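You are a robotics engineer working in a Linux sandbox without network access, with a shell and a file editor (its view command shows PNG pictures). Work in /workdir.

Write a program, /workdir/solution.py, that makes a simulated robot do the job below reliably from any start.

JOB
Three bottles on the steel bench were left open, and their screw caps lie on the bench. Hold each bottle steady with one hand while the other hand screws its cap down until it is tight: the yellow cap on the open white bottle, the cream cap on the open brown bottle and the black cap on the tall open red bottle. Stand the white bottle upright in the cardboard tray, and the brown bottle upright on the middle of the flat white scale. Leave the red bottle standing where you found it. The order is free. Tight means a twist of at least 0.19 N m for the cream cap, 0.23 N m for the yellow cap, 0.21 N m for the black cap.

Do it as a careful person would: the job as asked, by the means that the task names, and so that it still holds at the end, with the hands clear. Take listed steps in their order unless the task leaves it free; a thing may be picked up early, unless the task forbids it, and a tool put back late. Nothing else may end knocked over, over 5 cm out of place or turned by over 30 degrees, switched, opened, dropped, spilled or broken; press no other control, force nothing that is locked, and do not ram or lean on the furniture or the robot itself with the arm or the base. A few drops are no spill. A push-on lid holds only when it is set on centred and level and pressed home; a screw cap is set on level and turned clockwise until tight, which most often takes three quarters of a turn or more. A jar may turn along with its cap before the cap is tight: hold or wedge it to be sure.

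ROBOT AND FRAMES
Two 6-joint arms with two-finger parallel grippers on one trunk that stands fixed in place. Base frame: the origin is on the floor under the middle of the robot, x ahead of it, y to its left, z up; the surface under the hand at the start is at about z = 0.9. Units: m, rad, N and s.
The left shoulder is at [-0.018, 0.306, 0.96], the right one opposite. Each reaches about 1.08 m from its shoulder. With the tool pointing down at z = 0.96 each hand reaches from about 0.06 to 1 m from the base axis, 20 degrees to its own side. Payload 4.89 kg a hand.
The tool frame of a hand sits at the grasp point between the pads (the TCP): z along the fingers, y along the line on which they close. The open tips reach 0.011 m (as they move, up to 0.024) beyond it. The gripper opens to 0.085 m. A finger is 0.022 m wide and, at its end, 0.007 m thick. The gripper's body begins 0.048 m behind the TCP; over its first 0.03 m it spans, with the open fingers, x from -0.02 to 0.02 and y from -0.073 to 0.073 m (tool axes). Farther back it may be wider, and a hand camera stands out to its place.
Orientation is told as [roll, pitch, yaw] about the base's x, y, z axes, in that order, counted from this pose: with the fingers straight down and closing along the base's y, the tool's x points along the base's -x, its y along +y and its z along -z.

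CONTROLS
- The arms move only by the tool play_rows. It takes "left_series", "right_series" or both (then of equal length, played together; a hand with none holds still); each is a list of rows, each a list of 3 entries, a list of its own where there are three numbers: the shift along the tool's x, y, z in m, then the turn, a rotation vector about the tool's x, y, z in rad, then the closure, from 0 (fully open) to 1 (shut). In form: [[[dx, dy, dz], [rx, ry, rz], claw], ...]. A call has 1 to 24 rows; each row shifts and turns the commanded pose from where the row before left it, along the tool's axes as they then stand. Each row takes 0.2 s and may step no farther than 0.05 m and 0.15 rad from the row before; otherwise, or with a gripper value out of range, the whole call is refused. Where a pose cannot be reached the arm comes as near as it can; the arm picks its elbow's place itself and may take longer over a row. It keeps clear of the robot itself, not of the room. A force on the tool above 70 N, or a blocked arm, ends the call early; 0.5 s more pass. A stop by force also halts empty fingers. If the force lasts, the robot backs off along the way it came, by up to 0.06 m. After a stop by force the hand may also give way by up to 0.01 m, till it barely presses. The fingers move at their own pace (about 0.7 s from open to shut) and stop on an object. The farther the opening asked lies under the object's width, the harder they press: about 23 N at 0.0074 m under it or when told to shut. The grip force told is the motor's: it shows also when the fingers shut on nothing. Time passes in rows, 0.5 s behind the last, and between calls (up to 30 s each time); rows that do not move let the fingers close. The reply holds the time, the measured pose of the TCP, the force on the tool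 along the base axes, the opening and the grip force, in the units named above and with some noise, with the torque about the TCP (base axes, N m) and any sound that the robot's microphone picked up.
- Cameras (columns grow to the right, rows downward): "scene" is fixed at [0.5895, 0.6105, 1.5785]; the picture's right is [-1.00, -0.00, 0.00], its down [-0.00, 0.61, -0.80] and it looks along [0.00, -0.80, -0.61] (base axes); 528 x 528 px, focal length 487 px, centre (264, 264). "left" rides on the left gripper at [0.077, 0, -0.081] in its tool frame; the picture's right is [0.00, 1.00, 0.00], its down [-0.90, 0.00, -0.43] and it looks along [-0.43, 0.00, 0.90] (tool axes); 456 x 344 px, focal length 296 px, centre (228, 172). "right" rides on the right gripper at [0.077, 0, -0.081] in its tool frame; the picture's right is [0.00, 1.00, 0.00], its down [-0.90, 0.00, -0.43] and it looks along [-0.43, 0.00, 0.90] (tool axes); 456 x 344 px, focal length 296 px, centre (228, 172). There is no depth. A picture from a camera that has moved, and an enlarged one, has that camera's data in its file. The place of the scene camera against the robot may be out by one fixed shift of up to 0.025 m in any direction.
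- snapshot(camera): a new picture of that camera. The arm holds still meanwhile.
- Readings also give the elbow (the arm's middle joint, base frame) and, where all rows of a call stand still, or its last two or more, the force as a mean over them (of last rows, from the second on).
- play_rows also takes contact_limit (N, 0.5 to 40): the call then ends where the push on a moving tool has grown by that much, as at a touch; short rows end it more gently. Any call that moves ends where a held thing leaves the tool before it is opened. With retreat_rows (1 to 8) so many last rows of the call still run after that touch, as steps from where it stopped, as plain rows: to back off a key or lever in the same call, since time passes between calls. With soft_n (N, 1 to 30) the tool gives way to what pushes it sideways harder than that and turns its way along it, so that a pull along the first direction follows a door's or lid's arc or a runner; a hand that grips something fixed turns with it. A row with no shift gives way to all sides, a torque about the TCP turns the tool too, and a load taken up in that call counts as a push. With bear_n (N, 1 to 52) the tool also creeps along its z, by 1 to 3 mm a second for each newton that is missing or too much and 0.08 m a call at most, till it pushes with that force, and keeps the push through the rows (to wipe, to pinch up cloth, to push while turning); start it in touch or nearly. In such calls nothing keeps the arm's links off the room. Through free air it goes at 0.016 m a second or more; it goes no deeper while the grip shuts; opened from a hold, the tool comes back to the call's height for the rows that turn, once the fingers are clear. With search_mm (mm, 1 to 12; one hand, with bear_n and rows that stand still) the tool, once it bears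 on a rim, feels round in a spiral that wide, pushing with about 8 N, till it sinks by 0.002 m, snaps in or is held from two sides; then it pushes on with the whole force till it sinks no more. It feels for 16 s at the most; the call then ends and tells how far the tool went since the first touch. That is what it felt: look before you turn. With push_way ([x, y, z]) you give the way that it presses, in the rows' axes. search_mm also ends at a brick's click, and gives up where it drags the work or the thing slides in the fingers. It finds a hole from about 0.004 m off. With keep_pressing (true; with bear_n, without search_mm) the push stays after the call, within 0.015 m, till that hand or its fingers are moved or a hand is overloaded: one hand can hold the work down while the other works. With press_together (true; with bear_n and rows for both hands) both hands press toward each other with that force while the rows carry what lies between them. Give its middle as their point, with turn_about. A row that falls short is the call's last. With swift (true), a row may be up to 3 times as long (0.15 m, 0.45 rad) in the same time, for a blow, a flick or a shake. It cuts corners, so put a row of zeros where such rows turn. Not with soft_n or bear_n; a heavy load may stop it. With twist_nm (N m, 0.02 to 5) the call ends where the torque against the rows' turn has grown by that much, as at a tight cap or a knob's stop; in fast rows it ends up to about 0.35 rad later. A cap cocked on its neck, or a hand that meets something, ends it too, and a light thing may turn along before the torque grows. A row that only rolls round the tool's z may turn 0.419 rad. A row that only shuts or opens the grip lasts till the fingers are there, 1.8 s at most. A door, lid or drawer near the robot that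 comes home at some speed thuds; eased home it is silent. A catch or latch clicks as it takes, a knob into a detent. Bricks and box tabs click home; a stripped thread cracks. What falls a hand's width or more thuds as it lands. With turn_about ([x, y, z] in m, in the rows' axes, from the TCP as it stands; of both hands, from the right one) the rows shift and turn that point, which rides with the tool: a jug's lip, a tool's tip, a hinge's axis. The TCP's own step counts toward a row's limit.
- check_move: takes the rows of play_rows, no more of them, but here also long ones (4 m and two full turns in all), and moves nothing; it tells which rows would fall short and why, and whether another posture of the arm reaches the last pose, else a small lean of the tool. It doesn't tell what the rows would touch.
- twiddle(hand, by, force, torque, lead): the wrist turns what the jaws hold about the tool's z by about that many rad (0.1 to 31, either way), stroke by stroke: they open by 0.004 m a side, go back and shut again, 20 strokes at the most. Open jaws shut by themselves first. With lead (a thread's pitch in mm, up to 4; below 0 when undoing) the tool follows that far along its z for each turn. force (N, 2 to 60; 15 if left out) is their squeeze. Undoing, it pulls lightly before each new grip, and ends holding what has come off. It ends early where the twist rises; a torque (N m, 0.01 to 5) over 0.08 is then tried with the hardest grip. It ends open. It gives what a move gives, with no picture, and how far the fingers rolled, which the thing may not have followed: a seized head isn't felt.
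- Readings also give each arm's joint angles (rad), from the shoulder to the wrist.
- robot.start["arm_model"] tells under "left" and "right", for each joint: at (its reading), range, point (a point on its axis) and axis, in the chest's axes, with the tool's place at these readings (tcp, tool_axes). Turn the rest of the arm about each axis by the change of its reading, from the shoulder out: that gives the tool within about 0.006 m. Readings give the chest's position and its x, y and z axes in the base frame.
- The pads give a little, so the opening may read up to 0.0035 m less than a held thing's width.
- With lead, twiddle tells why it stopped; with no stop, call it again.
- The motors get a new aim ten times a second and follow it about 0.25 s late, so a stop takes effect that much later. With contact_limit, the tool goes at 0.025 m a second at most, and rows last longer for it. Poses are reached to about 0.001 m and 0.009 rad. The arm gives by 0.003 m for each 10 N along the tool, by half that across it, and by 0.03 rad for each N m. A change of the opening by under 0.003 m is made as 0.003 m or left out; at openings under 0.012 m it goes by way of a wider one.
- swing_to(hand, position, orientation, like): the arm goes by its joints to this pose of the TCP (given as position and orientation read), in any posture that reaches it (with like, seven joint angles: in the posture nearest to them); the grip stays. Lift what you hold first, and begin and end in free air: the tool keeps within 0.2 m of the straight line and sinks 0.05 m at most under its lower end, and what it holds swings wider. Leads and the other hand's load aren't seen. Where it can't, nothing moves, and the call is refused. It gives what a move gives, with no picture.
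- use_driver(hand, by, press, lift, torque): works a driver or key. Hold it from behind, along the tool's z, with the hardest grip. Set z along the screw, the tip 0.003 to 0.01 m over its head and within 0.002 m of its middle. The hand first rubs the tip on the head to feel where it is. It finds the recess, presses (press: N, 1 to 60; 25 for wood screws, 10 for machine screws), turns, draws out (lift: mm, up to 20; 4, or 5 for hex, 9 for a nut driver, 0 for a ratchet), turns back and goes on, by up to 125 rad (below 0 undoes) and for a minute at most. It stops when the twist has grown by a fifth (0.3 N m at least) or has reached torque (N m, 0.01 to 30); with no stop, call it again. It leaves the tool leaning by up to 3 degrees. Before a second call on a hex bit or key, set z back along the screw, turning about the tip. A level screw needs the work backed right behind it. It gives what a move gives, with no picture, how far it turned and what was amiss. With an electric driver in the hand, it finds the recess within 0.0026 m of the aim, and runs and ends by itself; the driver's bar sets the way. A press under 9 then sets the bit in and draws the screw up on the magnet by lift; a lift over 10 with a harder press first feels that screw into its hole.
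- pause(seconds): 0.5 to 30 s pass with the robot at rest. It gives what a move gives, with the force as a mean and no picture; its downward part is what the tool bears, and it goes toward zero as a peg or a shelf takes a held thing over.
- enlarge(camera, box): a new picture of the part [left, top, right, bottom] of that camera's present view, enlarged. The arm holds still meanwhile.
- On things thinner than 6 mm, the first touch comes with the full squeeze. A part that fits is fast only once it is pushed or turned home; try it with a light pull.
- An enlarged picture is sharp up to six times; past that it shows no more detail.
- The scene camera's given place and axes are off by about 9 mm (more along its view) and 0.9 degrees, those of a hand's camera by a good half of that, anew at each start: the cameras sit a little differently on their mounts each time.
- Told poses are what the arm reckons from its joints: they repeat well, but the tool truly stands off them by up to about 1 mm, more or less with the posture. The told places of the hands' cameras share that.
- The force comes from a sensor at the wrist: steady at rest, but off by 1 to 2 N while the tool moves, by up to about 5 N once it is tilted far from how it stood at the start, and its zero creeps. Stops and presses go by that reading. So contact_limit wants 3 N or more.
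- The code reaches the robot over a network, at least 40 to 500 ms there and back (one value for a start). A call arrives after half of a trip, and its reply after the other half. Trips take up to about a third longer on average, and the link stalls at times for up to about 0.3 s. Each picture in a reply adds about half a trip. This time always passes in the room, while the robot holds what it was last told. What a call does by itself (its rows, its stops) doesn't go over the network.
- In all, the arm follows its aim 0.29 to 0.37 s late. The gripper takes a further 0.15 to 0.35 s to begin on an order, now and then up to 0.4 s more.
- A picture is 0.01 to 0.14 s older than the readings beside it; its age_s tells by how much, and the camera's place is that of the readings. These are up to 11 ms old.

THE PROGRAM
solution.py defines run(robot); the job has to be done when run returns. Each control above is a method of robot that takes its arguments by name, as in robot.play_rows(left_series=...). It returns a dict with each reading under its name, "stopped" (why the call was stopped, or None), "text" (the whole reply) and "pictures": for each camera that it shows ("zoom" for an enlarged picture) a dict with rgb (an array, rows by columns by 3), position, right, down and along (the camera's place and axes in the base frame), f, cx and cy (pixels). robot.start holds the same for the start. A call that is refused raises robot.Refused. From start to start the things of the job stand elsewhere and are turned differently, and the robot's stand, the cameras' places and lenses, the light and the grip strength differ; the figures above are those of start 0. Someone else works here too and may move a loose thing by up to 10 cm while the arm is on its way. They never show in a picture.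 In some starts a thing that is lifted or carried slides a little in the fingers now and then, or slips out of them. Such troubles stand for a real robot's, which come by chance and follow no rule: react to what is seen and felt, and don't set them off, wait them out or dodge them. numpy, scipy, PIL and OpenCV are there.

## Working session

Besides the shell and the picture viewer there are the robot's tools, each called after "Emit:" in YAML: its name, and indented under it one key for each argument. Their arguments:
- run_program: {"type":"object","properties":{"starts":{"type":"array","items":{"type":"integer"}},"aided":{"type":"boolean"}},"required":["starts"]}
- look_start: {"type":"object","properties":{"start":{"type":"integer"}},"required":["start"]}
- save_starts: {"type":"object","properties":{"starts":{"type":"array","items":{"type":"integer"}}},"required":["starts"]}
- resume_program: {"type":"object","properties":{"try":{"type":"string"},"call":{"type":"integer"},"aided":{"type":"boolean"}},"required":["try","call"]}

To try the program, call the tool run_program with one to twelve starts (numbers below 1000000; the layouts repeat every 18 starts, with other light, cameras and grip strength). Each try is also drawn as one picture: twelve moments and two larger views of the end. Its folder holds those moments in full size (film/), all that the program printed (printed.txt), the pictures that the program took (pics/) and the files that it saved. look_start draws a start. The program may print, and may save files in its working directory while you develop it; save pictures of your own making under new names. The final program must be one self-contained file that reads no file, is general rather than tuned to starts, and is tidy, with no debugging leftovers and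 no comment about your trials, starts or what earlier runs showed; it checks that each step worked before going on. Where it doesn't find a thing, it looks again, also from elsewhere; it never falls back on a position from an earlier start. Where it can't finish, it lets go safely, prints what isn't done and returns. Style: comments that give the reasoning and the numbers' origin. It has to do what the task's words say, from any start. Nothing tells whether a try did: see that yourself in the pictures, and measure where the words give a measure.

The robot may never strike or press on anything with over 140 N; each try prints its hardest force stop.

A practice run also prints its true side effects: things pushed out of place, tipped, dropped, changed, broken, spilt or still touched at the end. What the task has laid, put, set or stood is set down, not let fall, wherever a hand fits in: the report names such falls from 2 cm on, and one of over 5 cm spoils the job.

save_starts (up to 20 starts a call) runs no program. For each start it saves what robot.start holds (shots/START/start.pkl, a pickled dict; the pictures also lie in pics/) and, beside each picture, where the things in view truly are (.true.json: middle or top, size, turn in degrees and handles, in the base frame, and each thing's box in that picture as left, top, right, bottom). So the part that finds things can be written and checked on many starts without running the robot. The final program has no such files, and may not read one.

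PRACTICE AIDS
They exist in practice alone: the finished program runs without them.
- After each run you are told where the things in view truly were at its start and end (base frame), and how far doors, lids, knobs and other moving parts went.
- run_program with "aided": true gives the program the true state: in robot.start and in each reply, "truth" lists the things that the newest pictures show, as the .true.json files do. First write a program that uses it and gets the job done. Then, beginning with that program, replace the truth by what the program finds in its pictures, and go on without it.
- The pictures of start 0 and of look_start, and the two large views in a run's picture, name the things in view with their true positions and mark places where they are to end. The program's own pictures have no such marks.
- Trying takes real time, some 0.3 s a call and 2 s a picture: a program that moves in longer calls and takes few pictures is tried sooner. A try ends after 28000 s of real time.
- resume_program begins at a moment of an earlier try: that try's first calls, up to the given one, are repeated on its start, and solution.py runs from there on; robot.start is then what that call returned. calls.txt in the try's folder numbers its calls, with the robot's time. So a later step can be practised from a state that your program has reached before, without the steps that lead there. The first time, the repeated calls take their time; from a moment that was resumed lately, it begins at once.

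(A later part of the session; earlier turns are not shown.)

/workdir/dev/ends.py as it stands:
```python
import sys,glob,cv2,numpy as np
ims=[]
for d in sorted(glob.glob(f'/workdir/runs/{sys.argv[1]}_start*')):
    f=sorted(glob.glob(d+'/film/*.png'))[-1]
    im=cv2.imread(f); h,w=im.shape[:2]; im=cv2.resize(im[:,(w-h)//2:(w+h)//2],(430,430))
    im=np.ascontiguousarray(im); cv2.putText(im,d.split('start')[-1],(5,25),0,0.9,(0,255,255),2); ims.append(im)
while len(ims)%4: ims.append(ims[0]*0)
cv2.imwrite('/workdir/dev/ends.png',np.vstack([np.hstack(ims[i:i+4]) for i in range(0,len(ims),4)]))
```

```bash
cd /workdir && sed -n 1230,1685p solution.py
```

```text
            self.travel(hand, shifted(grip_pose(grip, place, yaw), up=BODY_SLIDE))
            hand.check_hold()
            self.set_down(hand, grip, place)
            # What was taken for the top of a cap on its head is its open end.
            self.places[name] = self.resting(name, xy, yaw, abs(tilt))
            self.upturned.discard(name)
        raise Setback(f"{TITLES[name]} cannot be stood up")


# ---------------------------------------------------------------------------------------------
# Carrying bottles
# ---------------------------------------------------------------------------------------------

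class Carrying(Handling):
    """Carries a bottle upright and low, so that one that slips out stays standing."""

    def __init__(self, robot):
        super().__init__(robot)
        self.tight = set()
        self.random = np.random.default_rng(0)

    def carry_grips(self, name):
        """By the top from above, or from the side by the body just over its middle, where it hangs steady."""
        bottle = BOTTLES[name]
        top = 2 * (CAPS[bottle.cap].radius if name in self.turned else bottle.neck)
        loose = name in self.turned and name not in self.tight
        grips = [pinch(bottle.height - 0.007, np.radians(lean), top) for lean in (0, 20, 35) if not loose]
        if name != "red":
            height = 0.136 if name == "white" else 0.11  # the white one above its waist, clear of the tray's rim
            grips += [Grip(height, 0.0035, np.radians(lean), 0.067) for lean in (55, 63)]
        return grips

    def low_path(self, name, grip, corners):
        """A path through the corners that steps up over the tray and the scale; and how long it is that high.

        It stays as far off everything as the bottle can slide down in the fingers, since a foot
        that catches turns the bottle between the pads or drags the tray along.
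        """
        poses = sample(corners, 0.02, 0.3)
        under = np.zeros(len(poses))
        for base, top in (("scale", SCALE_TOP), ("tray", TRAY_RIM)):
            if base in self.places:
                under[outside(base, self.places[base], poses[:, :2]) < BOTTLES[name].radius + 0.04] = top
        poses[:, 2] = corners[0][2] - self.places[name][3] + under + (BODY_SLIDE if grip.width > 0.05 else TOP_SLIDE)
        bends = np.linalg.norm(np.diff(poses, 2, axis=0), axis=1) > 1e-6
        return poses[np.concatenate([[True], bends, [True]])], (under > SCALE_TOP).sum()

    def carry_path(self, hand, name, grip, target):
        """The cheapest way to carry with this hand and grip: (cost, poses from taking to putting down)."""
        place, spread = self.places[name], np.radians(np.arange(-80, 81, 10))
        starts, start_room = self.grip_room(hand, name, grip, place, hand.facing(place) + spread)
        if name in NOT_ROUND:
            ends, end_room = self.grip_room(hand, name, grip, target, starts[:, 3] + wrap(target[2] - place[2]))
            pairs = zip(starts, ends, np.minimum(start_room, end_room))
        else:
            ends, end_room = self.grip_room(hand, name, grip, target, hand.facing(target) + spread)
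            pairs = [(a, b, min(u, v)) for a, u in zip(starts, start_room) for b, v in zip(ends, end_room)]
        pairs = sorted((pair for pair in pairs if pair[2] > self.TIGHTEST),
                       key=lambda pair: 0.006 * abs(pair[0][3] - pair[1][3]) - min(pair[2], 0.04))[:24]
        shape = np.vstack([hand_balls(grip.width), load_balls(name, place, starts[0])])
        best = (np.inf, None)
        # Each pair is tried straight, then with bends at random to get round the other bottles.
        for attempt in range(96 if pairs else 0):
            start, end, room = pairs[attempt % len(pairs)]
            via = (start + end) / 2
            if attempt >= len(pairs):
                via += self.random.normal(size=5) * (0.06, 0.06, 0, 0.3, 0)
            path, high = self.low_path(name, grip, [start, via, end])
            cost = 6 * max(0, 1 - room / self.ROOMY) ** 2 + 0.1 * high
            if cost + 1.3 * apart(start, end) < best[0]:
                cost += self.cost(hand, path, shape=shape, ignore=[name, "scale", "tray"], partner=())
                if cost < best[0] and self.room(hand, path, hand_balls(grip.width), [name], ()).min() > 0:
                    best = (cost, [start, *path, end])
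        return best

    def plan_carry(self, name, target):
        """All (hand, grip, path) that do it, the best first. A grip by the top is less safe and costs extra."""
        plans = []
        for hand, grip in itertools.product(self.hands, self.carry_grips(name)):
            cost, path = self.carry_path(hand, name, grip, target)
            if path:
                plans.append((cost + 1.5 * (grip.width < 0.05), hand, grip, path))
        return [plan[1:] for plan in sorted(plans, key=lambda plan: plan[0])]

    def approach(self, name, target):
        """Bring an open hand up to the bottle, by the first plan that the robot can follow to its end."""
        for hand, grip, path in self.plan_carry(name, target):
            self.park(self.other(hand))
            self.jaws(hand, opening(grip.width))
            way = self.way(hand, stand_off(path[0]), [*path, stand_off(path[-1])])
            if way:
                self.move(hand, *way)
                return hand, grip, path
        raise Setback(f"there is no clear way to carry {TITLES[name]}")

    def haul(self, hand, grip, path, target):
        """Lift gently, carry at 0.1 m/s and set down."""
        try:
            for poses, step in ((path[1:2], 0.01), (path[2:-1], 0.02)):
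                self.move(hand, *poses, step=step, turn=0.1)
                hand.check_hold()
            self.set_down(hand, grip, target)
        except Setback:
            if hand.still_holds():  # take it back to where it is known to stand safely
                poses = sample(path[1:-1], 0.02, 0.1)
                passed = np.linalg.norm(poses[:, :2] - hand.pose[:2], axis=1).argmin()
                self.move(hand, *poses[passed::-1], step=0.02)
            raise

    def carry(self, name, target):
        for _ in range(4):
            self.stand_up(name)
            hand, grip, path = self.approach(name, target)
            if self.confirm(hand, name, 0.008):
                self.move(hand, grip_pose(grip, self.places[name], path[0][3]), step=0.015)
                self.lift_hold(hand, name, grip.width)
                self.haul(hand, grip, path, target)
                return
        raise Setback(f"{TITLES[name]} is not seen twice in one place")


# ---------------------------------------------------------------------------------------------
# Screwing caps on
# ---------------------------------------------------------------------------------------------

def hold_pose(name, place, yaw, lean):
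    """The hand that steadies a bottle: low on its body, with its own body 5 mm off it.

    The body's upper corner is 48 mm behind the TCP and 20 mm to the side, by the robot's description.
    """
    behind = BOTTLES[name].radius + 0.005 - (0.048 * np.sin(lean) - 0.02 * np.cos(lean))
    return shifted(np.array([*on_axis(place, 0.135 if name == "red" else 0.09), yaw, lean]), back=behind)


def rim_pose(name, place, yaw):
    """The hand whose cap just touches the bottle's rim."""
    top = mouth(name, place)
    return grip_pose(cap_grip(BOTTLES[name].cap), through(top, 0.0, 0.0, 0.0), yaw)


class Capping(Carrying):
    """One hand holds a bottle while the other screws its cap down."""

    def hold_options(self, name, place, capper):
        """The least room that the two hands have at this bottle, and the holder's best yaw and lean."""
        holder, cap = self.other(capper), BOTTLES[name].cap
        if name in NOT_ROUND:  # only its flat sides fit between the fingers
            yaws = holder.facing(place) + wrap(place[2] + np.array([0, np.pi]) - holder.facing(place))
        else:
            yaws = holder.facing(place) + np.radians(np.arange(-70, 71, 10))
        over = [np.array([*(mouth(name, place) + (0, 0, up)), capper.facing(place), 0]) for up in (0.01, HOVER)]
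        reach = self.room(capper, over, hand_balls(0.03), [name, cap], ()).min()
        # These leans keep the holder's wrist off the bench and under the other hand.
        holds = np.array([hold_pose(name, place, yaw, lean) for yaw in yaws for lean in np.radians((65, 57))])
        ways = np.array([[shifted(pose, up, back) for up, back in ((0, 0), (0, 0.035), (0, 0.07), (0.08, 0.07))]
                         for pose in holds])
        room = self.room(holder, ways, hand_balls(OPEN), [name, cap],
                         capper.linkage.balls(over[0], hand_balls(0.03))).min(1)
        score = room.clip(max=0.04) - 0.004 * np.abs(holds[:, 3] - holder.facing(place) / 2) + 0.02 * holds[:, 4]
        best = score.argmax()
        return min(room[best], reach), holds[best, 3:]

    def plan_hold(self, name, place):
        """(room, hand) for the hand that is to do the screwing: the nearer one, if both have room."""
        options = [(self.hold_options(name, place, capper)[0], capper) for capper in self.hands]
        return max(options, key=lambda option: min(option[0], 0.025) - 0.001 * apart(place, option[1].linkage.base))

    def bring_in_reach(self, name):
        """Move a bottle that the two hands cannot both get at, by as little as will do and toward the robot."""
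        here = self.places[name]
        turns = np.radians((0, -20, 20, -40, 40, -65, 65)) if name in NOT_ROUND else (0.0,)
        shifts = [reach * heading(way) for reach in (0.04, 0.08, 0.13, 0.2)
                  for way in np.radians(np.arange(90, 271, 30))] + [np.zeros(2)]
        nearest = min(place[0] for place in self.places.values())  # the bench reaches at least this far
        for shift, turn in sorted(itertools.product(shifts, turns),
                                  key=lambda change: np.linalg.norm(change[0]) + 0.05 * abs(change[1])):
            spot = np.array([*(here[:2] + shift), here[2] + turn, 0.0, 0.0])
            if spot[0] > nearest and self.plan_hold(name, spot)[0] >= 0.025 and self.plan_carry(name, spot):
                self.carry(name, spot)
                return
        raise Setback(f"there is no place where both hands reach {TITLES[name]}")

    def hold(self, capper, name):
        """Take hold of the bottle with the free hand, while the one with the cap watches from above."""
        holder = self.other(capper)
        self.jaws(holder, OPEN)
        for _ in range(5):
            if self.places[name][4] or self.hold_options(name, self.places[name], capper)[0] < 0.008:
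                raise Setback(f"{TITLES[name]} no longer stands where both hands reach it")
            turns = np.radians(np.arange(-60, 61, 15))
            poses, room = self.hovering(capper, name, turns)
            self.travel(capper, poses[(room - 0.003 * np.abs(turns)).argmax()])
            capper.check_hold()
            if self.look(capper, name) > 0.01:
                continue
            turn = self.hold_options(name, self.places[name], capper)[1]
            self.travel(holder, shifted(hold_pose(name, self.places[name], *turn), back=0.07))
            if self.look(capper, name) < 0.005:
                self.move(holder, hold_pose(name, self.places[name], *turn), step=0.015)
                self.shut_on(holder, name, 2 * BOTTLES[name].thin)
                holder.take(name)
                return
        raise Setback(f"{TITLES[name]} is not seen twice in one place")

    def stroke_range(self, capper, name):
        """The yaws between which the hand can turn over the bottle, with its camera clear of the other hand."""
        place, cap = self.places[name], BOTTLES[name].cap
        yaws = capper.facing(place) + np.linspace(-2.8, 2.8, 57)
        poses = [shifted(rim_pose(name, place, yaw), up=0.004 - CAPS[cap].height) for yaw in yaws]
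        room = self.room(capper, poses, hand_balls(0.045), [name, cap])
        for least in (0.015, 0.008, 0.003):
            runs, count = ndimage.label(room > least)
            if count:
                free = yaws[runs == 1 + np.bincount(runs)[1:].argmax()]
                if free[-1] - free[0] > 1.2:
                    return free[-1], free[0]
        raise Setback(f"there is no room to turn the hand over {TITLES[name]}")

    def seat(self, capper, name, yaw):
        """Set the cap over the neck, or, where it is on already, bring the open fingers down round it."""
        cap = BOTTLES[name].cap
        self.move(capper, np.array([*(mouth(name, self.places[name]) + (0, 0, HOVER)), yaw, 0]))
        capper.check_hold()
        # Closing on a bottle shifts it by a few mm. The holder feels it, so if it isn't made out
        # between those fingers, that only leaves more to the touch.
        sighting = self.refit(self.view(capper), name)
        if sighting.match > FAINT * SURE[name]:
            self.places[name] = sighting.place
        rim = rim_pose(name, self.places[name], yaw)
        if name in self.turned:
            self.jaws(capper, 2 * CAPS[cap].radius + 0.014)
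            if self.move(capper, shifted(rim, up=0.006 - CAPS[cap].height), step=0.005, contact_limit=8):
                raise Setback(f"the fingers met something beside {TITLES[cap]}")
            return
        # Feel down slowly, from high enough for a cap that has slid in the fingers. A cap that is
        # over the neck sinks 10 mm or more before it meets the thread. One that stops short of
        # 5 mm is on the rim: press it, and then feel round for the neck.
        self.settle(capper, shifted(rim, up=0.018))
        self.move(capper, shifted(rim, up=0.003 - CAPS[cap].height), step=0.002, contact_limit=4)
        for options in ({}, {"search_mm": 6}):
            if capper.pose[2] > rim[2] - 0.005:
                self.play(capper, [[[0, 0, 0], [0, 0, 0], 1.0]] * 4, bear_n=8, **options)
        capper.check_hold()
        if capper.pose[2] > rim[2] - 0.005:
            if cap in self.upset:  # its two ends look alike, so after a fall it may be the wrong way up
                self.upturned.add(cap)
            raise Setback(f"{TITLES[cap]} did not go over the neck")
        capper.take(None)
        self.turned[name] = 0.0

    def regrip(self, capper, name, centre, yaw):
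        """Open, turn to the yaw and close on the cap again; tell what the wrist reads with no twist on it.

        Opening also lets a cap that was held askew settle level on the neck.
        """
        cap = BOTTLES[name].cap
        self.jaws(capper, 2 * CAPS[cap].radius + 0.014)
        self.move(capper, np.array([*centre, capper.pose[2], yaw, 0]))
        zero = capper.twist
        try:
            self.shut_on(capper, cap, 2 * CAPS[cap].radius)
        except Setback:
            del self.turned[name]  # a bare neck is 6 mm or more narrower than its cap
            raise
        return zero

    def screw(self, capper, name, first, last):
        """Turn the cap clockwise in long strokes, bearing on it lightly, until it is tight."""
        tight, centre = CAPS[BOTTLES[name].cap].tight, capper.pose[:2]
        stroke = first - last - 0.6  # the rest is kept for the last small steps
        count = int(np.ceil(stroke / 0.2))
        while self.turned[name] < 16:
            zero, twist = self.regrip(capper, name, centre, first), 0.0
            # The stop comes late, so it is set at half the twist asked for. The rest is done in
            # small steps and measured at rest. The reading is good to about 0.03 N m, so they go
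            # on to twice that beyond the job's figure, and 0.04 N m beyond it counts as tight.
            if self.play(capper, [[[0, 0, 0], [0, 0, stroke / count], 1.0]] * count, bear_n=5, twist_nm=0.1):
                for _ in range(8):
                    self.play(capper, [[[0, 0, 0], [0, 0, 0.05], 1.0]])
                    twist = max(twist, capper.twist - zero)
                    if twist >= tight + 0.07:
                        break
            self.turned[name] += max(first - capper.pose[3], 0.3)
            if twist >= tight + 0.04:
                break
        # A cap takes three quarters of a turn or more. One that is stiff before 4 rad is cocked,
        # and one that still spins after two and a half turns hasn't found the thread.
        if not 4 < self.turned[name] < 16:
            self.unscrew(capper, name, centre, first, last)
            raise Setback(f"{TITLES[BOTTLES[name].cap]} did not run down the thread")
        self.tight.add(name)

    def unscrew(self, capper, name, centre, first, last):
        """Turn a cap back off, rising with its thread (about 5 mm a turn), and lift it if it comes."""
        cap, back = BOTTLES[name].cap, min(self.turned[name], 8) + 1
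        count = int(np.ceil(back / (first - last)))
        for _ in range(count):
            self.regrip(capper, name, centre, last)
            self.move(capper, capper.pose + [0, 0, 0.0008 * back / count, back / count, 0])
        self.turned[name] = 0.0
        if not self.move(capper, shifted(capper.pose, up=0.03), step=0.003, contact_limit=10):
            del self.turned[name]
            grip = cap_grip(cap)
            place = through(withdrawn(capper.pose, -grip.depth)[:3], grip.height, 0.0, 0.0)
            capper.take(cap, load_balls(cap, place, capper.pose))

    def cap_bottle(self, name):
        self.stand_up(name)
        if self.plan_hold(name, self.places[name])[0] < 0.012:
            self.bring_in_reach(name)
        capper = self.plan_hold(name, self.places[name])[1]
        holder = self.other(capper)
        self.park(holder)
        self.calibrate(capper, name)
        if name not in self.turned:
            self.fetch_cap(capper, BOTTLES[name].cap)
        self.hold(capper, name)
        first, last = self.stroke_range(capper, name)
        self.seat(capper, name, first)
        self.screw(capper, name, first, last)
        self.let_go(capper)
        self.let_go(holder)


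# ---------------------------------------------------------------------------------------------
# The whole job
# ---------------------------------------------------------------------------------------------

class Job(Capping):
    """Goes round the bottles until each is capped and seen standing in its place."""

    def __init__(self, robot):
        super().__init__(robot)
        self.troubles = {}  # for each bottle that isn't done, its last setback

    def stand(self, name):
        """Where a bottle is to end: in the middle of its goal, or where it was found."""
        goal = BOTTLES[name].goal
        return self.resting(name, self.places[goal]) if goal else self.origins.get(name, self.places[name])

    def astray(self, name):
        """Is it lying, turned or off its place, or has it only fallen there?"""
        place, spot = self.places[name], self.stand(name)
        turned = name in NOT_ROUND and abs(np.sin(place[2] - spot[2])) > 0.15
        leeway = 0.03 if name == "white" else 0.015  # the tray has room to spare; the scale's middle is asked for
        return place[4] or turned or apart(place, spot) > leeway or name in self.unsettled

    def deliver(self, name):
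        """Carry a bottle until it is seen standing in its place; tell how many carries that took."""
        goal = [BOTTLES[name].goal] if BOTTLES[name].goal else []
        for carried in range(4):
            near = apart(self.places[name], self.stand(name)) < 0.08
            self.watch(*goal, *([name] if near or not goal else []))
            if near and not self.astray(name):
                self.upset.discard(name)
                return carried
            if carried < 3:
                self.carry(name, self.stand(name))
        raise Setback(f"{TITLES[name]} does not come to stand in its place")

    def require(self, name):
        if name not in self.places:
            raise Setback(f"{TITLES[name]} is not found")
        if name in self.unseen:
            self.watch(name)

    def require_cap(self, name):
        """A cap that has left the fingers and is nowhere on the bench may be on its neck; the fingers will tell."""
        try:
            self.require(BOTTLES[name].cap)
        except Setback:
            if BOTTLES[name].cap not in self.unsettled:
                raise
            self.turned[name] = 0.0

    def finish(self, name):
        """Do what is left to do for one bottle; tell whether that was nothing but a look."""
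        bottle, was_open = BOTTLES[name], name not in self.tight
        if any(hand.holds for hand in self.hands):
            raise Setback("a hand is not free")
        self.require(name)
        if was_open:
            if name not in self.turned:
                self.require_cap(name)
            self.cap_bottle(name)
        if bottle.goal:
            self.require(bottle.goal)
        return self.deliver(name) == 0 and not was_open

    def free(self, hand):
        """Get a hand clear without dropping anything. A cap stays in it until a spot for it has been seen."""
        name = hand.holds
        if name in CAPS and hand.still_holds():
            self.move(hand, shifted(hand.pose, up=0.03))
            return
        if hand.load.size:  # whatever it carried now is, or soon will be, under the hand
            self.places[name] = self.resting(name, hand.pose, self.places[name][2])
            if name in BOTTLES and hand.width > 0.02:
                self.move(hand, shifted(hand.pose, up=BENCH + 0.03 - hand.pose[2]), step=0.004, contact_limit=5)
        if hand.claw == 1 or self.room(hand, [hand.pose])[0] < 0.01:
            self.let_go(hand)

    def retire(self, hand):
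        self.park(hand)
        if not hand.holds:  # wide open, the fingers hide the least from their camera
            self.jaws(hand, OPEN)

    def recover(self, name):
        """After a setback at this bottle: clear the hands, the upper one first, and look the bench over."""
        cap = BOTTLES[name].cap
        self.upset.add(name)
        if not any(hand.holds == cap and hand.still_holds() for hand in self.hands):
            self.upset.add(cap)
        hands = sorted(self.hands, key=lambda hand: -hand.pose[2])
        for step, hand in itertools.product((self.free, self.retire), hands):
            with contextlib.suppress(Setback):
                step(hand)
        self.survey()
        for hand in hands:
            if hand.holds in CAPS:
                with contextlib.suppress(Setback):
                    self.park(self.other(hand))
                    hand.check_hold()
                    self.put_cap(hand)

    def attend(self, name):
        """Like finish, with a second go after a setback: the next bottle has more room once this one is away."""
        for go in range(2):
            try:
                untouched = self.finish(name)
            except Setback as setback:
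                self.troubles[name] = setback
                print(f"Looking again, since {setback}.")
                self.recover(name)
            else:
                self.troubles.pop(name, None)
                return untouched and go == 0
        return False

    def work(self):
        self.survey(self.first_views())
        # Work at one bottle could disturb another, so the job ends with a round that only looks.
        for _ in range(4):
            untouched = [self.attend(name) for name in BOTTLES]
            if all(untouched):
                break
        for hand in self.hands:
            with contextlib.suppress(Setback):
                self.park(hand)
        for name, setback in self.troubles.items():
            lack = "is not seen standing in its place" if name in self.tight else "is not capped tight"
            print(f"Not done: {TITLES[name]} {lack}, since {setback}.")


def run(robot):
    Job(robot).work()
```

Emit:
run_program:
  starts: [226,227,228,229,230,231,232,233,234,235,236,237]

```text
start 226: the program ran to its end; ended at 461 s after 227 calls; force stops 0; side effects: none; picture: runs/035_start226/film.png
truly, at the start (base frame, m): fabric whitener bottle middle [0.692, 0.173, 0.998], turned 162.0 degrees; pine disinfectant bottle middle [0.622, 0.02, 0.992], turned -90.0 degrees; red floor cleaner bottle middle [0.622, -0.18, 1.033], turned 0.0 degrees; display tray top [0.94, 0.18, 0.904], turned -43.0 degrees; kitchen scale pan top [0.86, -0.11, 0.918], turned -90.0 degrees; black cap middle [0.53, -0.18, 0.914], turned -90.0 degrees; yellow cap middle [0.55, 0.24, 0.911], turned -90.0 degrees; cream cap middle [0.55, 0.02, 0.909], turned -90.0 degrees
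truly, at the end (base frame, m): fabric whitener bottle middle [0.939, 0.18, 1.002], turned 175.0 degrees; pine disinfectant bottle middle [0.86, -0.105, 1.01], turned -91.0 degrees; red floor cleaner bottle middle [0.622, -0.181, 1.033], turned 0.0 degrees; kitchen scale pan top [0.86, -0.11, 0.918], turned -90.0 degrees; black cap middle [0.622, -0.181, 1.156], turned -11.0 degrees
truly, parts that move: kitchen scale tare button slides from 0 (shut) to 2 (open) mm: -0 at the start, -0 to -0 on the way, -0 at the end; price checker switch turns from 8 (shut) to -8 (open) degrees: -8 at the start, -8 to -8 on the way, -8 at the end

start 227: the program ran to its end; ended at 444 s after 218 calls; force stops 0; side effects: none; picture: runs/035_start227/film.png
truly, at the start (base frame, m): fabric whitener bottle middle [0.74, 0.17, 0.998], turned -90.0 degrees; pine disinfectant bottle middle [0.74, -0.03, 0.992], turned -90.0 degrees; red floor cleaner bottle middle [0.74, -0.23, 1.033], turned 0.0 degrees; display tray top [0.96, 0.1, 0.904], turned 0.0 degrees; kitchen scale pan top [0.978, -0.16, 0.918], turned -90.0 degrees; yellow cap middle [0.6, 0.19, 0.911], turned -90.0 degrees
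truly, at the end (base frame, m): fabric whitener bottle middle [0.959, 0.107, 1.002], turned -71.0 degrees; pine disinfectant bottle middle [0.981, -0.163, 1.01], turned -92.0 degrees; red floor cleaner bottle middle [0.74, -0.23, 1.033], turned 0.0 degrees; kitchen scale pan top [0.978, -0.16, 0.918], turned -90.0 degrees; black cap middle [0.74, -0.23, 1.156], turned 1.0 degrees
truly, parts that move: top bench drawer slides from 0 (shut) to 400 (open) mm: 0 at the start, 0 to 0 on the way, 0 at the end; middle bench drawer slides from 0 (shut) to 400 (open) mm: 0 at the start, 0 to 0 on the way, 0 at the end; kitchen scale tare button slides from 0 (shut) to 2 (open) mm: -0 at the start, -0 to -0 on the way, -0 at the end; price checker switch turns from 8 (shut) to -8 (open) degrees: -8 at the start, -8 to -8 on the way, -8 at the end

start 228: the program ran to its end; ended at 390 s after 200 calls; force stops 0; side effects: none; picture: runs/035_start228/film.png
truly, at the start (base frame, m): fabric whitener bottle middle [0.697, 0.158, 0.998], turned -54.0 degrees; pine disinfectant bottle middle [0.678, -0.15, 0.992], turned 50.0 degrees; red floor cleaner bottle middle [0.677, -0.358, 1.033], turned -71.0 degrees; display tray top [0.953, 0.033, 0.904], turned 163.0 degrees; kitchen scale pan top [0.985, -0.26, 0.918], turned -90.0 degrees; black cap middle [0.53, -0.33, 0.914], turned -90.0 degrees; cream cap middle [0.55, -0.13, 0.909], turned -90.0 degrees; yellow cap middle [0.55, 0.09, 0.911], turned -90.0 degrees
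truly, at the end (base frame, m): fabric whitener bottle middle [0.948, 0.031, 1.002], turned -59.0 degrees; pine disinfectant bottle middle [0.99, -0.262, 1.01], turned 50.0 degrees; red floor cleaner bottle middle [0.677, -0.358, 1.033], turned -72.0 degrees; kitchen scale pan top [0.985, -0.26, 0.918], turned -90.0 degrees; black cap middle [0.677, -0.358, 1.156], turned -22.0 degrees
truly, parts that move: kitchen scale tare button slides from 0 (shut) to 2 (open) mm: -0 at the start, -0 to -0 on the way, -0 at the end; price checker switch turns from 8 (shut) to -8 (open) degrees: -8 at the start, -8 to -8 on the way, -8 at the end

start 229: the program ran to its end; ended at 488 s after 237 calls; force stops 0; side effects: none; picture: runs/035_start229/film.png
truly, at the start (base frame, m): fabric whitener bottle middle [0.727, 0.099, 0.998], turned 64.0 degrees; pine disinfectant bottle middle [0.674, -0.03, 0.992], turned -90.0 degrees; red floor cleaner bottle middle [0.674, -0.23, 1.033], turned 0.0 degrees; display tray top [0.943, 0.198, 0.904], turned 42.0 degrees; kitchen scale pan top [0.912, -0.16, 0.918], turned -90.0 degrees; black cap middle [0.58, -0.23, 0.914], turned -90.0 degrees; cream cap middle [0.6, -0.03, 0.909], turned -90.0 degrees
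truly, at the end (base frame, m): fabric whitener bottle middle [0.939, 0.2, 1.002], turned 134.0 degrees; pine disinfectant bottle middle [0.907, -0.16, 1.01], turned -90.0 degrees; red floor cleaner bottle middle [0.674, -0.229, 1.033], turned 0.0 degrees; kitchen scale pan top [0.912, -0.16, 0.918], turned -90.0 degrees; black cap middle [0.674, -0.229, 1.156], turned 28.0 degrees
truly, parts that move: kitchen scale tare button slides from 0 (shut) to 2 (open) mm: -0 at the start, -0 to -0 on the way, -0 at the end; price checker switch turns from 8 (shut) to -8 (open) degrees: -8 at the start, -8 to -8 on the way, -8 at the end

start 230: the program ran to its end; ended at 426 s after 229 calls; force stops 0; side effects: none; picture: runs/035_start230/film.png
truly, at the start (base frame, m): fabric whitener bottle middle [0.739, 0.049, 0.998], turned -46.0 degrees; pine disinfectant bottle middle [0.735, -0.184, 0.992], turned -41.0 degrees; red floor cleaner bottle middle [0.692, -0.28, 1.033], turned 0.0 degrees; display tray top [0.972, 0.069, 0.904], turned 120.0 degrees; kitchen scale pan top [0.93, -0.21, 0.918], turned -90.0 degrees; yellow cap middle [0.6, 0.14, 0.911], turned -90.0 degrees; black cap middle [0.58, -0.28, 0.914], turned -90.0 degrees
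truly, at the end (base frame, m): fabric whitener bottle middle [0.969, 0.07, 1.002], turned -31.0 degrees; pine disinfectant bottle middle [0.934, -0.215, 1.01], turned -5.0 degrees; red floor cleaner bottle middle [0.692, -0.28, 1.033], turned 0.0 degrees; display tray top [0.972, 0.069, 0.904], turned 119.0 degrees; kitchen scale pan top [0.93, -0.21, 0.918], turned -90.0 degrees; black cap middle [0.692, -0.28, 1.156], turned -27.0 degrees
truly, parts that move: kitchen scale tare button slides from 0 (shut) to 2 (open) mm: -0 at the start, -0 to -0 on the way, -0 at the end; price checker switch turns from 8 (shut) to -8 (open) degrees: -8 at the start, -8 to -8 on the way, -8 at the end

start 231: the program ran to its end; ended at 467 s after 215 calls; force stops 0; side effects: none; picture: runs/035_start231/film.png
truly, at the start (base frame, m): fabric whitener bottle middle [0.68, -0.012, 0.998], turned -76.0 degrees; pine disinfectant bottle middle [0.691, -0.127, 0.992], turned 142.0 degrees; red floor cleaner bottle middle [0.643, -0.33, 1.033], turned 0.0 degrees; display tray top [0.958, -0.023, 0.904], turned -53.0 degrees; kitchen scale pan top [0.881, -0.26, 0.918], turned -90.0 degrees
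truly, at the end (base frame, m): fabric whitener bottle middle [0.958, -0.023, 1.002], turned 2.0 degrees; pine disinfectant bottle middle [0.882, -0.261, 1.01], turned 138.0 degrees; red floor cleaner bottle middle [0.643, -0.33, 1.033], turned 0.0 degrees; kitchen scale pan top [0.881, -0.26, 0.918], turned -90.0 degrees; black cap middle [0.643, -0.33, 1.156], turned -24.0 degrees
truly, parts that move: kitchen scale tare button slides from 0 (shut) to 2 (open) mm: -0 at the start, -0 to -0 on the way, -0 at the end; price checker switch turns from 8 (shut) to -8 (open) degrees: -8 at the start, -8 to -8 on the way, -8 at the end

start 232: the program ran to its end; ended at 415 s after 226 calls; force stops 0; side effects: none; picture: runs/035_start232/film.png
truly, at the start (base frame, m): fabric whitener bottle middle [0.579, 0.068, 0.998], turned 44.0 degrees; pine disinfectant bottle middle [0.591, -0.101, 0.992], turned 138.0 degrees; red floor cleaner bottle middle [0.542, -0.28, 1.033], turned 0.0 degrees; display tray top [0.795, 0.088, 0.904], turned -43.0 degrees; kitchen scale pan top [0.78, -0.21, 0.918], turned -90.0 degrees; yellow cap middle [0.45, 0.14, 0.911], turned -90.0 degrees; cream cap middle [0.45, -0.08, 0.909], turned -90.0 degrees; black cap middle [0.43, -0.28, 0.914], turned -90.0 degrees
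truly, at the end (base frame, m): fabric whitener bottle middle [0.793, 0.092, 1.002], turned 71.0 degrees; pine disinfectant bottle middle [0.778, -0.21, 1.01], turned 138.0 degrees; red floor cleaner bottle middle [0.542, -0.281, 1.033], turned 0.0 degrees; kitchen scale pan top [0.78, -0.21, 0.918], turned -90.0 degrees; black cap middle [0.542, -0.281, 1.156], turned -23.0 degrees
truly, parts that move: kitchen scale tare button slides from 0 (shut) to 2 (open) mm: -0 at the start, -0 to -0 on the way, -0 at the end; price checker switch turns from 8 (shut) to -8 (open) degrees: -8 at the start, -8 to -8 on the way, -8 at the end

start 233: the program ran to its end; ended at 491 s after 247 calls; force stops 0; side effects: none; picture: runs/035_start233/film.png
truly, at the start (base frame, m): fabric whitener bottle middle [0.592, 0.187, 0.998], turned 30.0 degrees; pine disinfectant bottle middle [0.628, 0.058, 0.992], turned 105.0 degrees; red floor cleaner bottle middle [0.653, -0.167, 1.033], turned 150.0 degrees; display tray top [0.866, 0.199, 0.904], turned 166.0 degrees; kitchen scale pan top [0.857, -0.11, 0.918], turned -90.0 degrees; black cap middle [0.43, -0.18, 0.914], turned -90.0 degrees; yellow cap middle [0.45, 0.24, 0.911], turned -90.0 degrees; cream cap middle [0.45, 0.02, 0.909], turned -90.0 degrees
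truly, at the end (base frame, m): fabric whitener bottle middle [0.864, 0.204, 1.002], turned 36.0 degrees; pine disinfectant bottle middle [0.859, -0.11, 1.01], turned 101.0 degrees; red floor cleaner bottle middle [0.653, -0.167, 1.033], turned 150.0 degrees; display tray top [0.866, 0.199, 0.904], turned 166.0 degrees; kitchen scale pan top [0.857, -0.11, 0.918], turned -90.0 degrees; black cap middle [0.653, -0.167, 1.156], turned -32.0 degrees
truly, parts that move: kitchen scale tare button slides from 0 (shut) to 2 (open) mm: -0 at the start, -0 to -0 on the way, -0 at the end; price checker switch turns from 8 (shut) to -8 (open) degrees: -8 at the start, -8 to -8 on the way, -8 at the end

start 234: the program ran to its end; ended at 413 s after 205 calls; force stops 0; side effects: none; picture: runs/035_start234/film.png
truly, at the start (base frame, m): fabric whitener bottle middle [0.675, 0.013, 0.998], turned 55.0 degrees; pine disinfectant bottle middle [0.687, -0.186, 0.992], turned -127.0 degrees; red floor cleaner bottle middle [0.693, -0.373, 1.033], turned -14.0 degrees; display tray top [0.896, 0.031, 0.904], turned 139.0 degrees; kitchen scale pan top [0.895, -0.26, 0.918], turned -90.0 degrees; yellow cap middle [0.55, 0.09, 0.911], turned -90.0 degrees; cream cap middle [0.55, -0.13, 0.909], turned -90.0 degrees
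truly, at the end (base frame, m): fabric whitener bottle middle [0.907, 0.032, 1.002], turned 61.0 degrees; pine disinfectant bottle middle [0.892, -0.262, 1.01], turned -134.0 degrees; red floor cleaner bottle middle [0.693, -0.374, 1.033], turned -15.0 degrees; display tray top [0.896, 0.031, 0.904], turned 139.0 degrees; kitchen scale pan top [0.895, -0.26, 0.918], turned -90.0 degrees; black cap middle [0.693, -0.374, 1.156], turned -23.0 degrees
truly, parts that move: kitchen scale tare button slides from 0 (shut) to 2 (open) mm: -0 at the start, -0 to -0 on the way, -0 at the end; price checker switch turns from 8 (shut) to -8 (open) degrees: -8 at the start, -8 to -8 on the way, -8 at the end; printer power switch turns from 8 (shut) to -8 (open) degrees: 8 at the start, 8 to 8 on the way, 8 at the end

start 235: the program ran to its end; ended at 456 s after 204 calls; force stops 0; side effects: none; picture: runs/035_start235/film.png
truly, at the start (base frame, m): fabric whitener bottle middle [0.679, 0.187, 0.998], turned 105.0 degrees; pine disinfectant bottle middle [0.722, -0.13, 0.992], turned -90.0 degrees; red floor cleaner bottle middle [0.694, -0.332, 1.033], turned 140.0 degrees; display tray top [0.88, 0.046, 0.904], turned -116.0 degrees; kitchen scale pan top [0.96, -0.26, 0.918], turned -90.0 degrees; black cap middle [0.53, -0.33, 0.914], turned -90.0 degrees; cream cap middle [0.55, -0.13, 0.909], turned -90.0 degrees; yellow cap middle [0.55, 0.09, 0.911], turned -90.0 degrees
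truly, at the end (base frame, m): fabric whitener bottle middle [0.878, 0.048, 1.002], turned 97.0 degrees; pine disinfectant bottle middle [0.961, -0.262, 1.01], turned -91.0 degrees; red floor cleaner bottle middle [0.694, -0.332, 1.033], turned 140.0 degrees; display tray top [0.88, 0.046, 0.904], turned -116.0 degrees; kitchen scale pan top [0.96, -0.26, 0.918], turned -90.0 degrees; black cap middle [0.694, -0.332, 1.156], turned -20.0 degrees
truly, parts that move: kitchen scale tare button slides from 0 (shut) to 2 (open) mm: -0 at the start, -0 to -0 on the way, -0 at the end; price checker switch turns from 8 (shut) to -8 (open) degrees: -8 at the start, -8 to -8 on the way, -8 at the end

start 236: the program ran to its end; ended at 1388 s after 728 calls; force stops 1, the hardest at 80 N; side effects: none; picture: runs/035_start236/film.png
truly, at the start (base frame, m): fabric whitener bottle middle [0.629, 0.095, 0.998], turned -157.0 degrees; pine disinfectant bottle middle [0.677, -0.11, 0.992], turned 108.0 degrees; red floor cleaner bottle middle [0.596, -0.33, 1.033], turned 0.0 degrees; display tray top [0.889, 0.045, 0.904], turned 75.0 degrees; kitchen scale pan top [0.834, -0.26, 0.918], turned -90.0 degrees; black cap middle [0.48, -0.33, 0.914], turned -90.0 degrees; yellow cap middle [0.5, 0.09, 0.911], turned -90.0 degrees; cream cap middle [0.5, -0.13, 0.909], turned -90.0 degrees
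truly, at the end (base frame, m): fabric whitener bottle middle [0.887, 0.044, 1.002], turned -144.0 degrees; pine disinfectant bottle middle [0.837, -0.264, 1.01], turned 103.0 degrees; red floor cleaner bottle middle [0.596, -0.331, 1.033], turned 0.0 degrees; display tray top [0.889, 0.045, 0.904], turned 75.0 degrees; kitchen scale pan top [0.834, -0.26, 0.918], turned -90.0 degrees; black cap middle [0.596, -0.331, 1.156], turned 32.0 degrees
truly, parts that move: kitchen scale tare button slides from 0 (shut) to 2 (open) mm: -0 at the start, -0 to -0 on the way, -0 at the end; price checker switch turns from 8 (shut) to -8 (open) degrees: -8 at the start, -8 to -8 on the way, -8 at the end; top bench drawer slides from 0 (shut) to 400 (open) mm: 0 at the start, 0 to 0 on the way, 0 at the end; left cupboard door turns from 0 (shut) to 100 (open) degrees: 0 at the start, 0 to 0 on the way, 0 at the end
Looking again, since the cream cap has left the fingers.
Looking again, since the cream cap did not go over the neck.
Looking again, since a hand is not free.
Looking again, since the right hand fell short (stopped in row 8 (right hand): the force on the tool passed its limit at 80 N (the readings are from after the stop); the commanded pose is now the measured one).
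Looking again, since the cream cap did not go over the neck.
Looking again, since the cream cap did not go over the neck.
Looking again, since the right hand has no clear way.

start 237: the program ran to its end; ended at 460 s after 233 calls; force stops 0; side effects: none; picture: runs/035_start237/film.png
truly, at the start (base frame, m): fabric whitener bottle middle [0.703, 0.061, 0.998], turned 10.0 degrees; pine disinfectant bottle middle [0.666, -0.048, 0.992], turned 67.0 degrees; red floor cleaner bottle middle [0.627, -0.193, 1.033], turned 37.0 degrees; display tray top [0.917, 0.196, 0.904], turned 132.0 degrees; kitchen scale pan top [0.913, -0.16, 0.918], turned -90.0 degrees; black cap middle [0.48, -0.23, 0.914], turned -90.0 degrees; yellow cap middle [0.5, 0.19, 0.911], turned -90.0 degrees; cream cap middle [0.5, -0.03, 0.909], turned -90.0 degrees
truly, at the end (base frame, m): fabric whitener bottle middle [0.915, 0.195, 1.002], turned 102.0 degrees; pine disinfectant bottle middle [0.91, -0.152, 1.01], turned 68.0 degrees; red floor cleaner bottle middle [0.628, -0.194, 1.033], turned 37.0 degrees; display tray top [0.917, 0.196, 0.904], turned 132.0 degrees; kitchen scale pan top [0.913, -0.16, 0.918], turned -90.0 degrees; black cap middle [0.628, -0.194, 1.156], turned -14.0 degrees
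truly, parts that move: kitchen scale tare button slides from 0 (shut) to 2 (open) mm: -0 at the start, -0 to -0 on the way, -0 at the end; price checker switch turns from 8 (shut) to -8 (open) degrees: -8 at the start, -8 to -8 on the way, -8 at the end
```

View /workdir/runs/035_start236/film.png

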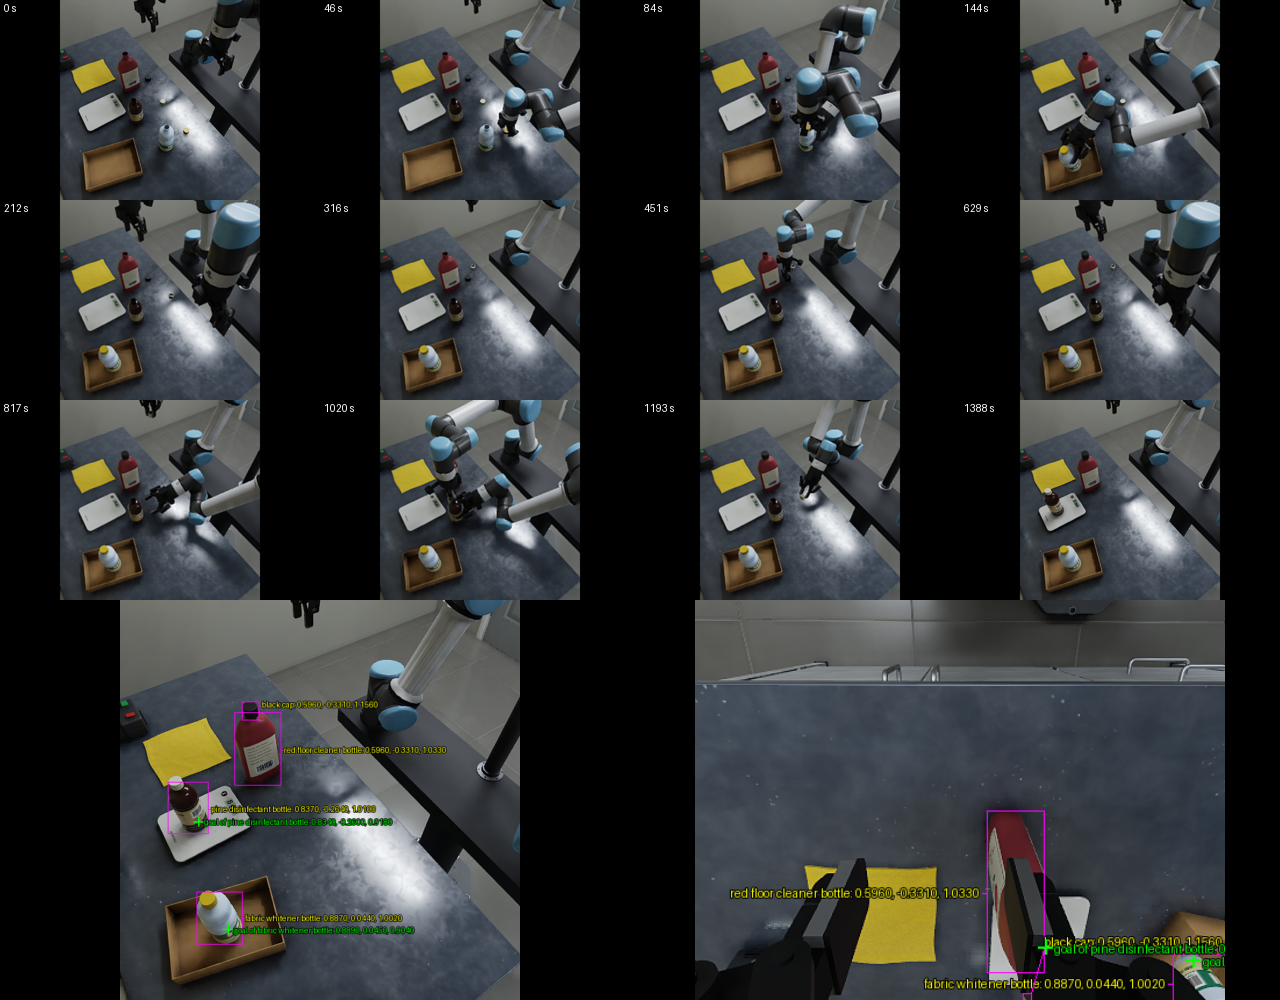

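```bash
cd /workdir && python3 dev/ends.py 035; ls runs/035_start236; ls runs/035_start236/pics | wc -l; ls runs/035_start236/pics | tr '\n' ' '; echo; wc runs/035_start236/calls.txt; head -5 runs/035_start236/calls.txt; ls dev; cat dev/mk.sh
```

```text
calls.txt
film
film.png
pics
printed.txt
solution.py
226
000_left.json 000_left.png 000_right.json 000_right.png 000_scene.json 000_scene.png 003_left.json 003_left.png 007_right.json 007_right.png 014_left.json 014_left.png 018_left.json 018_left.png 023_left.json 023_left.png 035_left.json 035_left.png 039_left.json 039_left.png 044_left.json 044_left.png 078_left.json 078_left.png 085_left.json 085_left.png 092_left.json 092_left.png 100_left.json 100_left.png 106_right.json 106_right.png 110_right.json 110_right.png 114_right.json 114_right.png 119_right.json 119_right.png 135_left.json 135_left.png 138_right.json 138_right.png 142_left.json 142_left.png 145_right.json 145_right.png 152_right.json 152_right.png 157_right.json 157_right.png 161_right.json 161_right.png 172_right.json 172_right.png 175_right.json 175_right.png 180_right.json 180_right.png 199_left.json 199_left.png 202_right.json 202_right.png 214_left.json 214_left.png 218_right.json 218_right.png 221_left.json 221_left.png 224_right.json 224_right.png 228_left.json 228_left.png 233_right.json 233_right.png 237_left.json 237_left.png 240_right.json 240_right.png 244_left.json 244_left.png 247_right.json 247_right.png 253_right.json 253_right.png 264_right.json 264_right.png 267_right.json 267_right.png 272_right.json 272_right.png 299_right.json 299_right.png 302_left.json 302_left.png 309_right.json 309_right.png 313_right.json 313_right.png 317_left.json 317_left.png 325_left.json 325_left.png 331_right.json 331_right.png 335_left.json 335_left.png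 342_right.json 342_right.png 351_left.json 351_left.png 354_right.json 354_right.png 358_left.json 358_left.png 361_right.json 361_right.png 367_right.json 367_right.png 371_right.json 371_right.png 387_right.json 387_right.png 391_right.json 391_right.png 405_right.json 405_right.png 411_left.json 411_left.png 429_right.json 429_right.png 433_right.json 433_right.png 437_right.json 437_right.png 447_right.json 447_right.png 451_right.json 451_right.png 455_right.json 455_right.png 474_left.json 474_left.png 477_right.json 477_right.png 487_right.json 487_right.png 490_left.json 490_left.png 497_right.json 497_right.png 511_right.json 511_right.png 525_right.json 525_right.png 531_left.json 531_left.png 549_right.json 549_right.png 553_right.json 553_right.png 557_right.json 557_right.png 567_right.json 567_right.png 570_right.json 570_right.png 574_right.json 574_right.png 593_left.json 593_left.png 596_right.json 596_right.png 607_right.json 607_right.png 612_right.json 612_right.png 616_right.json 616_right.png 622_left.json 622_left.png 628_right.json 628_right.png 631_left.json 631_left.png 634_right.json 634_right.png 641_right.json 641_right.png 649_left.json 649_left.png 652_right.json 652_right.png 655_right.json 655_right.png 658_left.json 658_left.png 664_right.json 664_right.png 680_right.json 680_right.png 694_right.json 694_right.png 698_right.json 698_right.png 702_right.json 702_right.png 707_right.json 707_right.png 721_right.json 721_right.png 730_right.json 730_right.png 733_right.json 733_right.png 737_right.json 737_right.png 762_right.json 762_right.png 768_left.json 768_left.png 773_left.json 773_left.png 779_right.json 779_right.png 782_right.json 782_right.png 
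  728  2912 16096 runs/035_start236/calls.txt
1 0.7 s check_move
2 2.8 s play_rows
3 2.9 s snapshot
4 3.7 s check_move
5 6.3 s play_rows
aided1.py
base.py
bestof.py
chaos.py
colours.pkl
colours.py
data.py
displace.py
ends.png
ends.py
evalfind.py
evallook.py
evalneck.py
evalpin.py
f1.txt
f2.txt
fake.py
falselying.py
feas.py
grips.py
layouts.py
m193.py
m_left0.png
m_left1.png
m_right0.png
m_right1.png
m_scene0.png
m_scene1.png
m_scene2.png
margins.py
mk.sh
montage.py
off.py
old
overlay.py
p1_geom.py
p2_vision.py
p3_motion.py
p3b_eyes.py
p3b_eyes_aided.py
p4_job.py
p9_dev.py
padcal.pkl
padcal.py
padfit.py
padsum.py
plans.py
plotfind.py
prof.py
ramps.py
rect.py
refcal.pkl
refcal.py
regress.py
rep.sh
s019.py
s107.py
seaterr.py
shapefit.py
showfind.py
state.py
surveys.py
sv_new.pkl
sv_new.txt
t.png
t185.py
t193.py
t2.png
t203.py
t3.png
t_lying.py
t_scale.py
t_way.py
tile.py
tiltfit.py
topple.pkl
topple.py
twocal.pkl
twocal.py
vis.py
x1.py
x2.py
x3.py
x4.py
x5.py
x6.py
x7.py
xx.py
#!/bin/bash
cd /workdir; cat dev/p1_geom.py dev/p2_vision.py dev/p3_motion.py dev/p3b_eyes.py dev/p4_job.py > solution.py
[ "$1" = final ] || cat dev/p9_dev.py $1 >> solution.py
python3 -c "import ast;ast.parse(open('solution.py').read())"
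```

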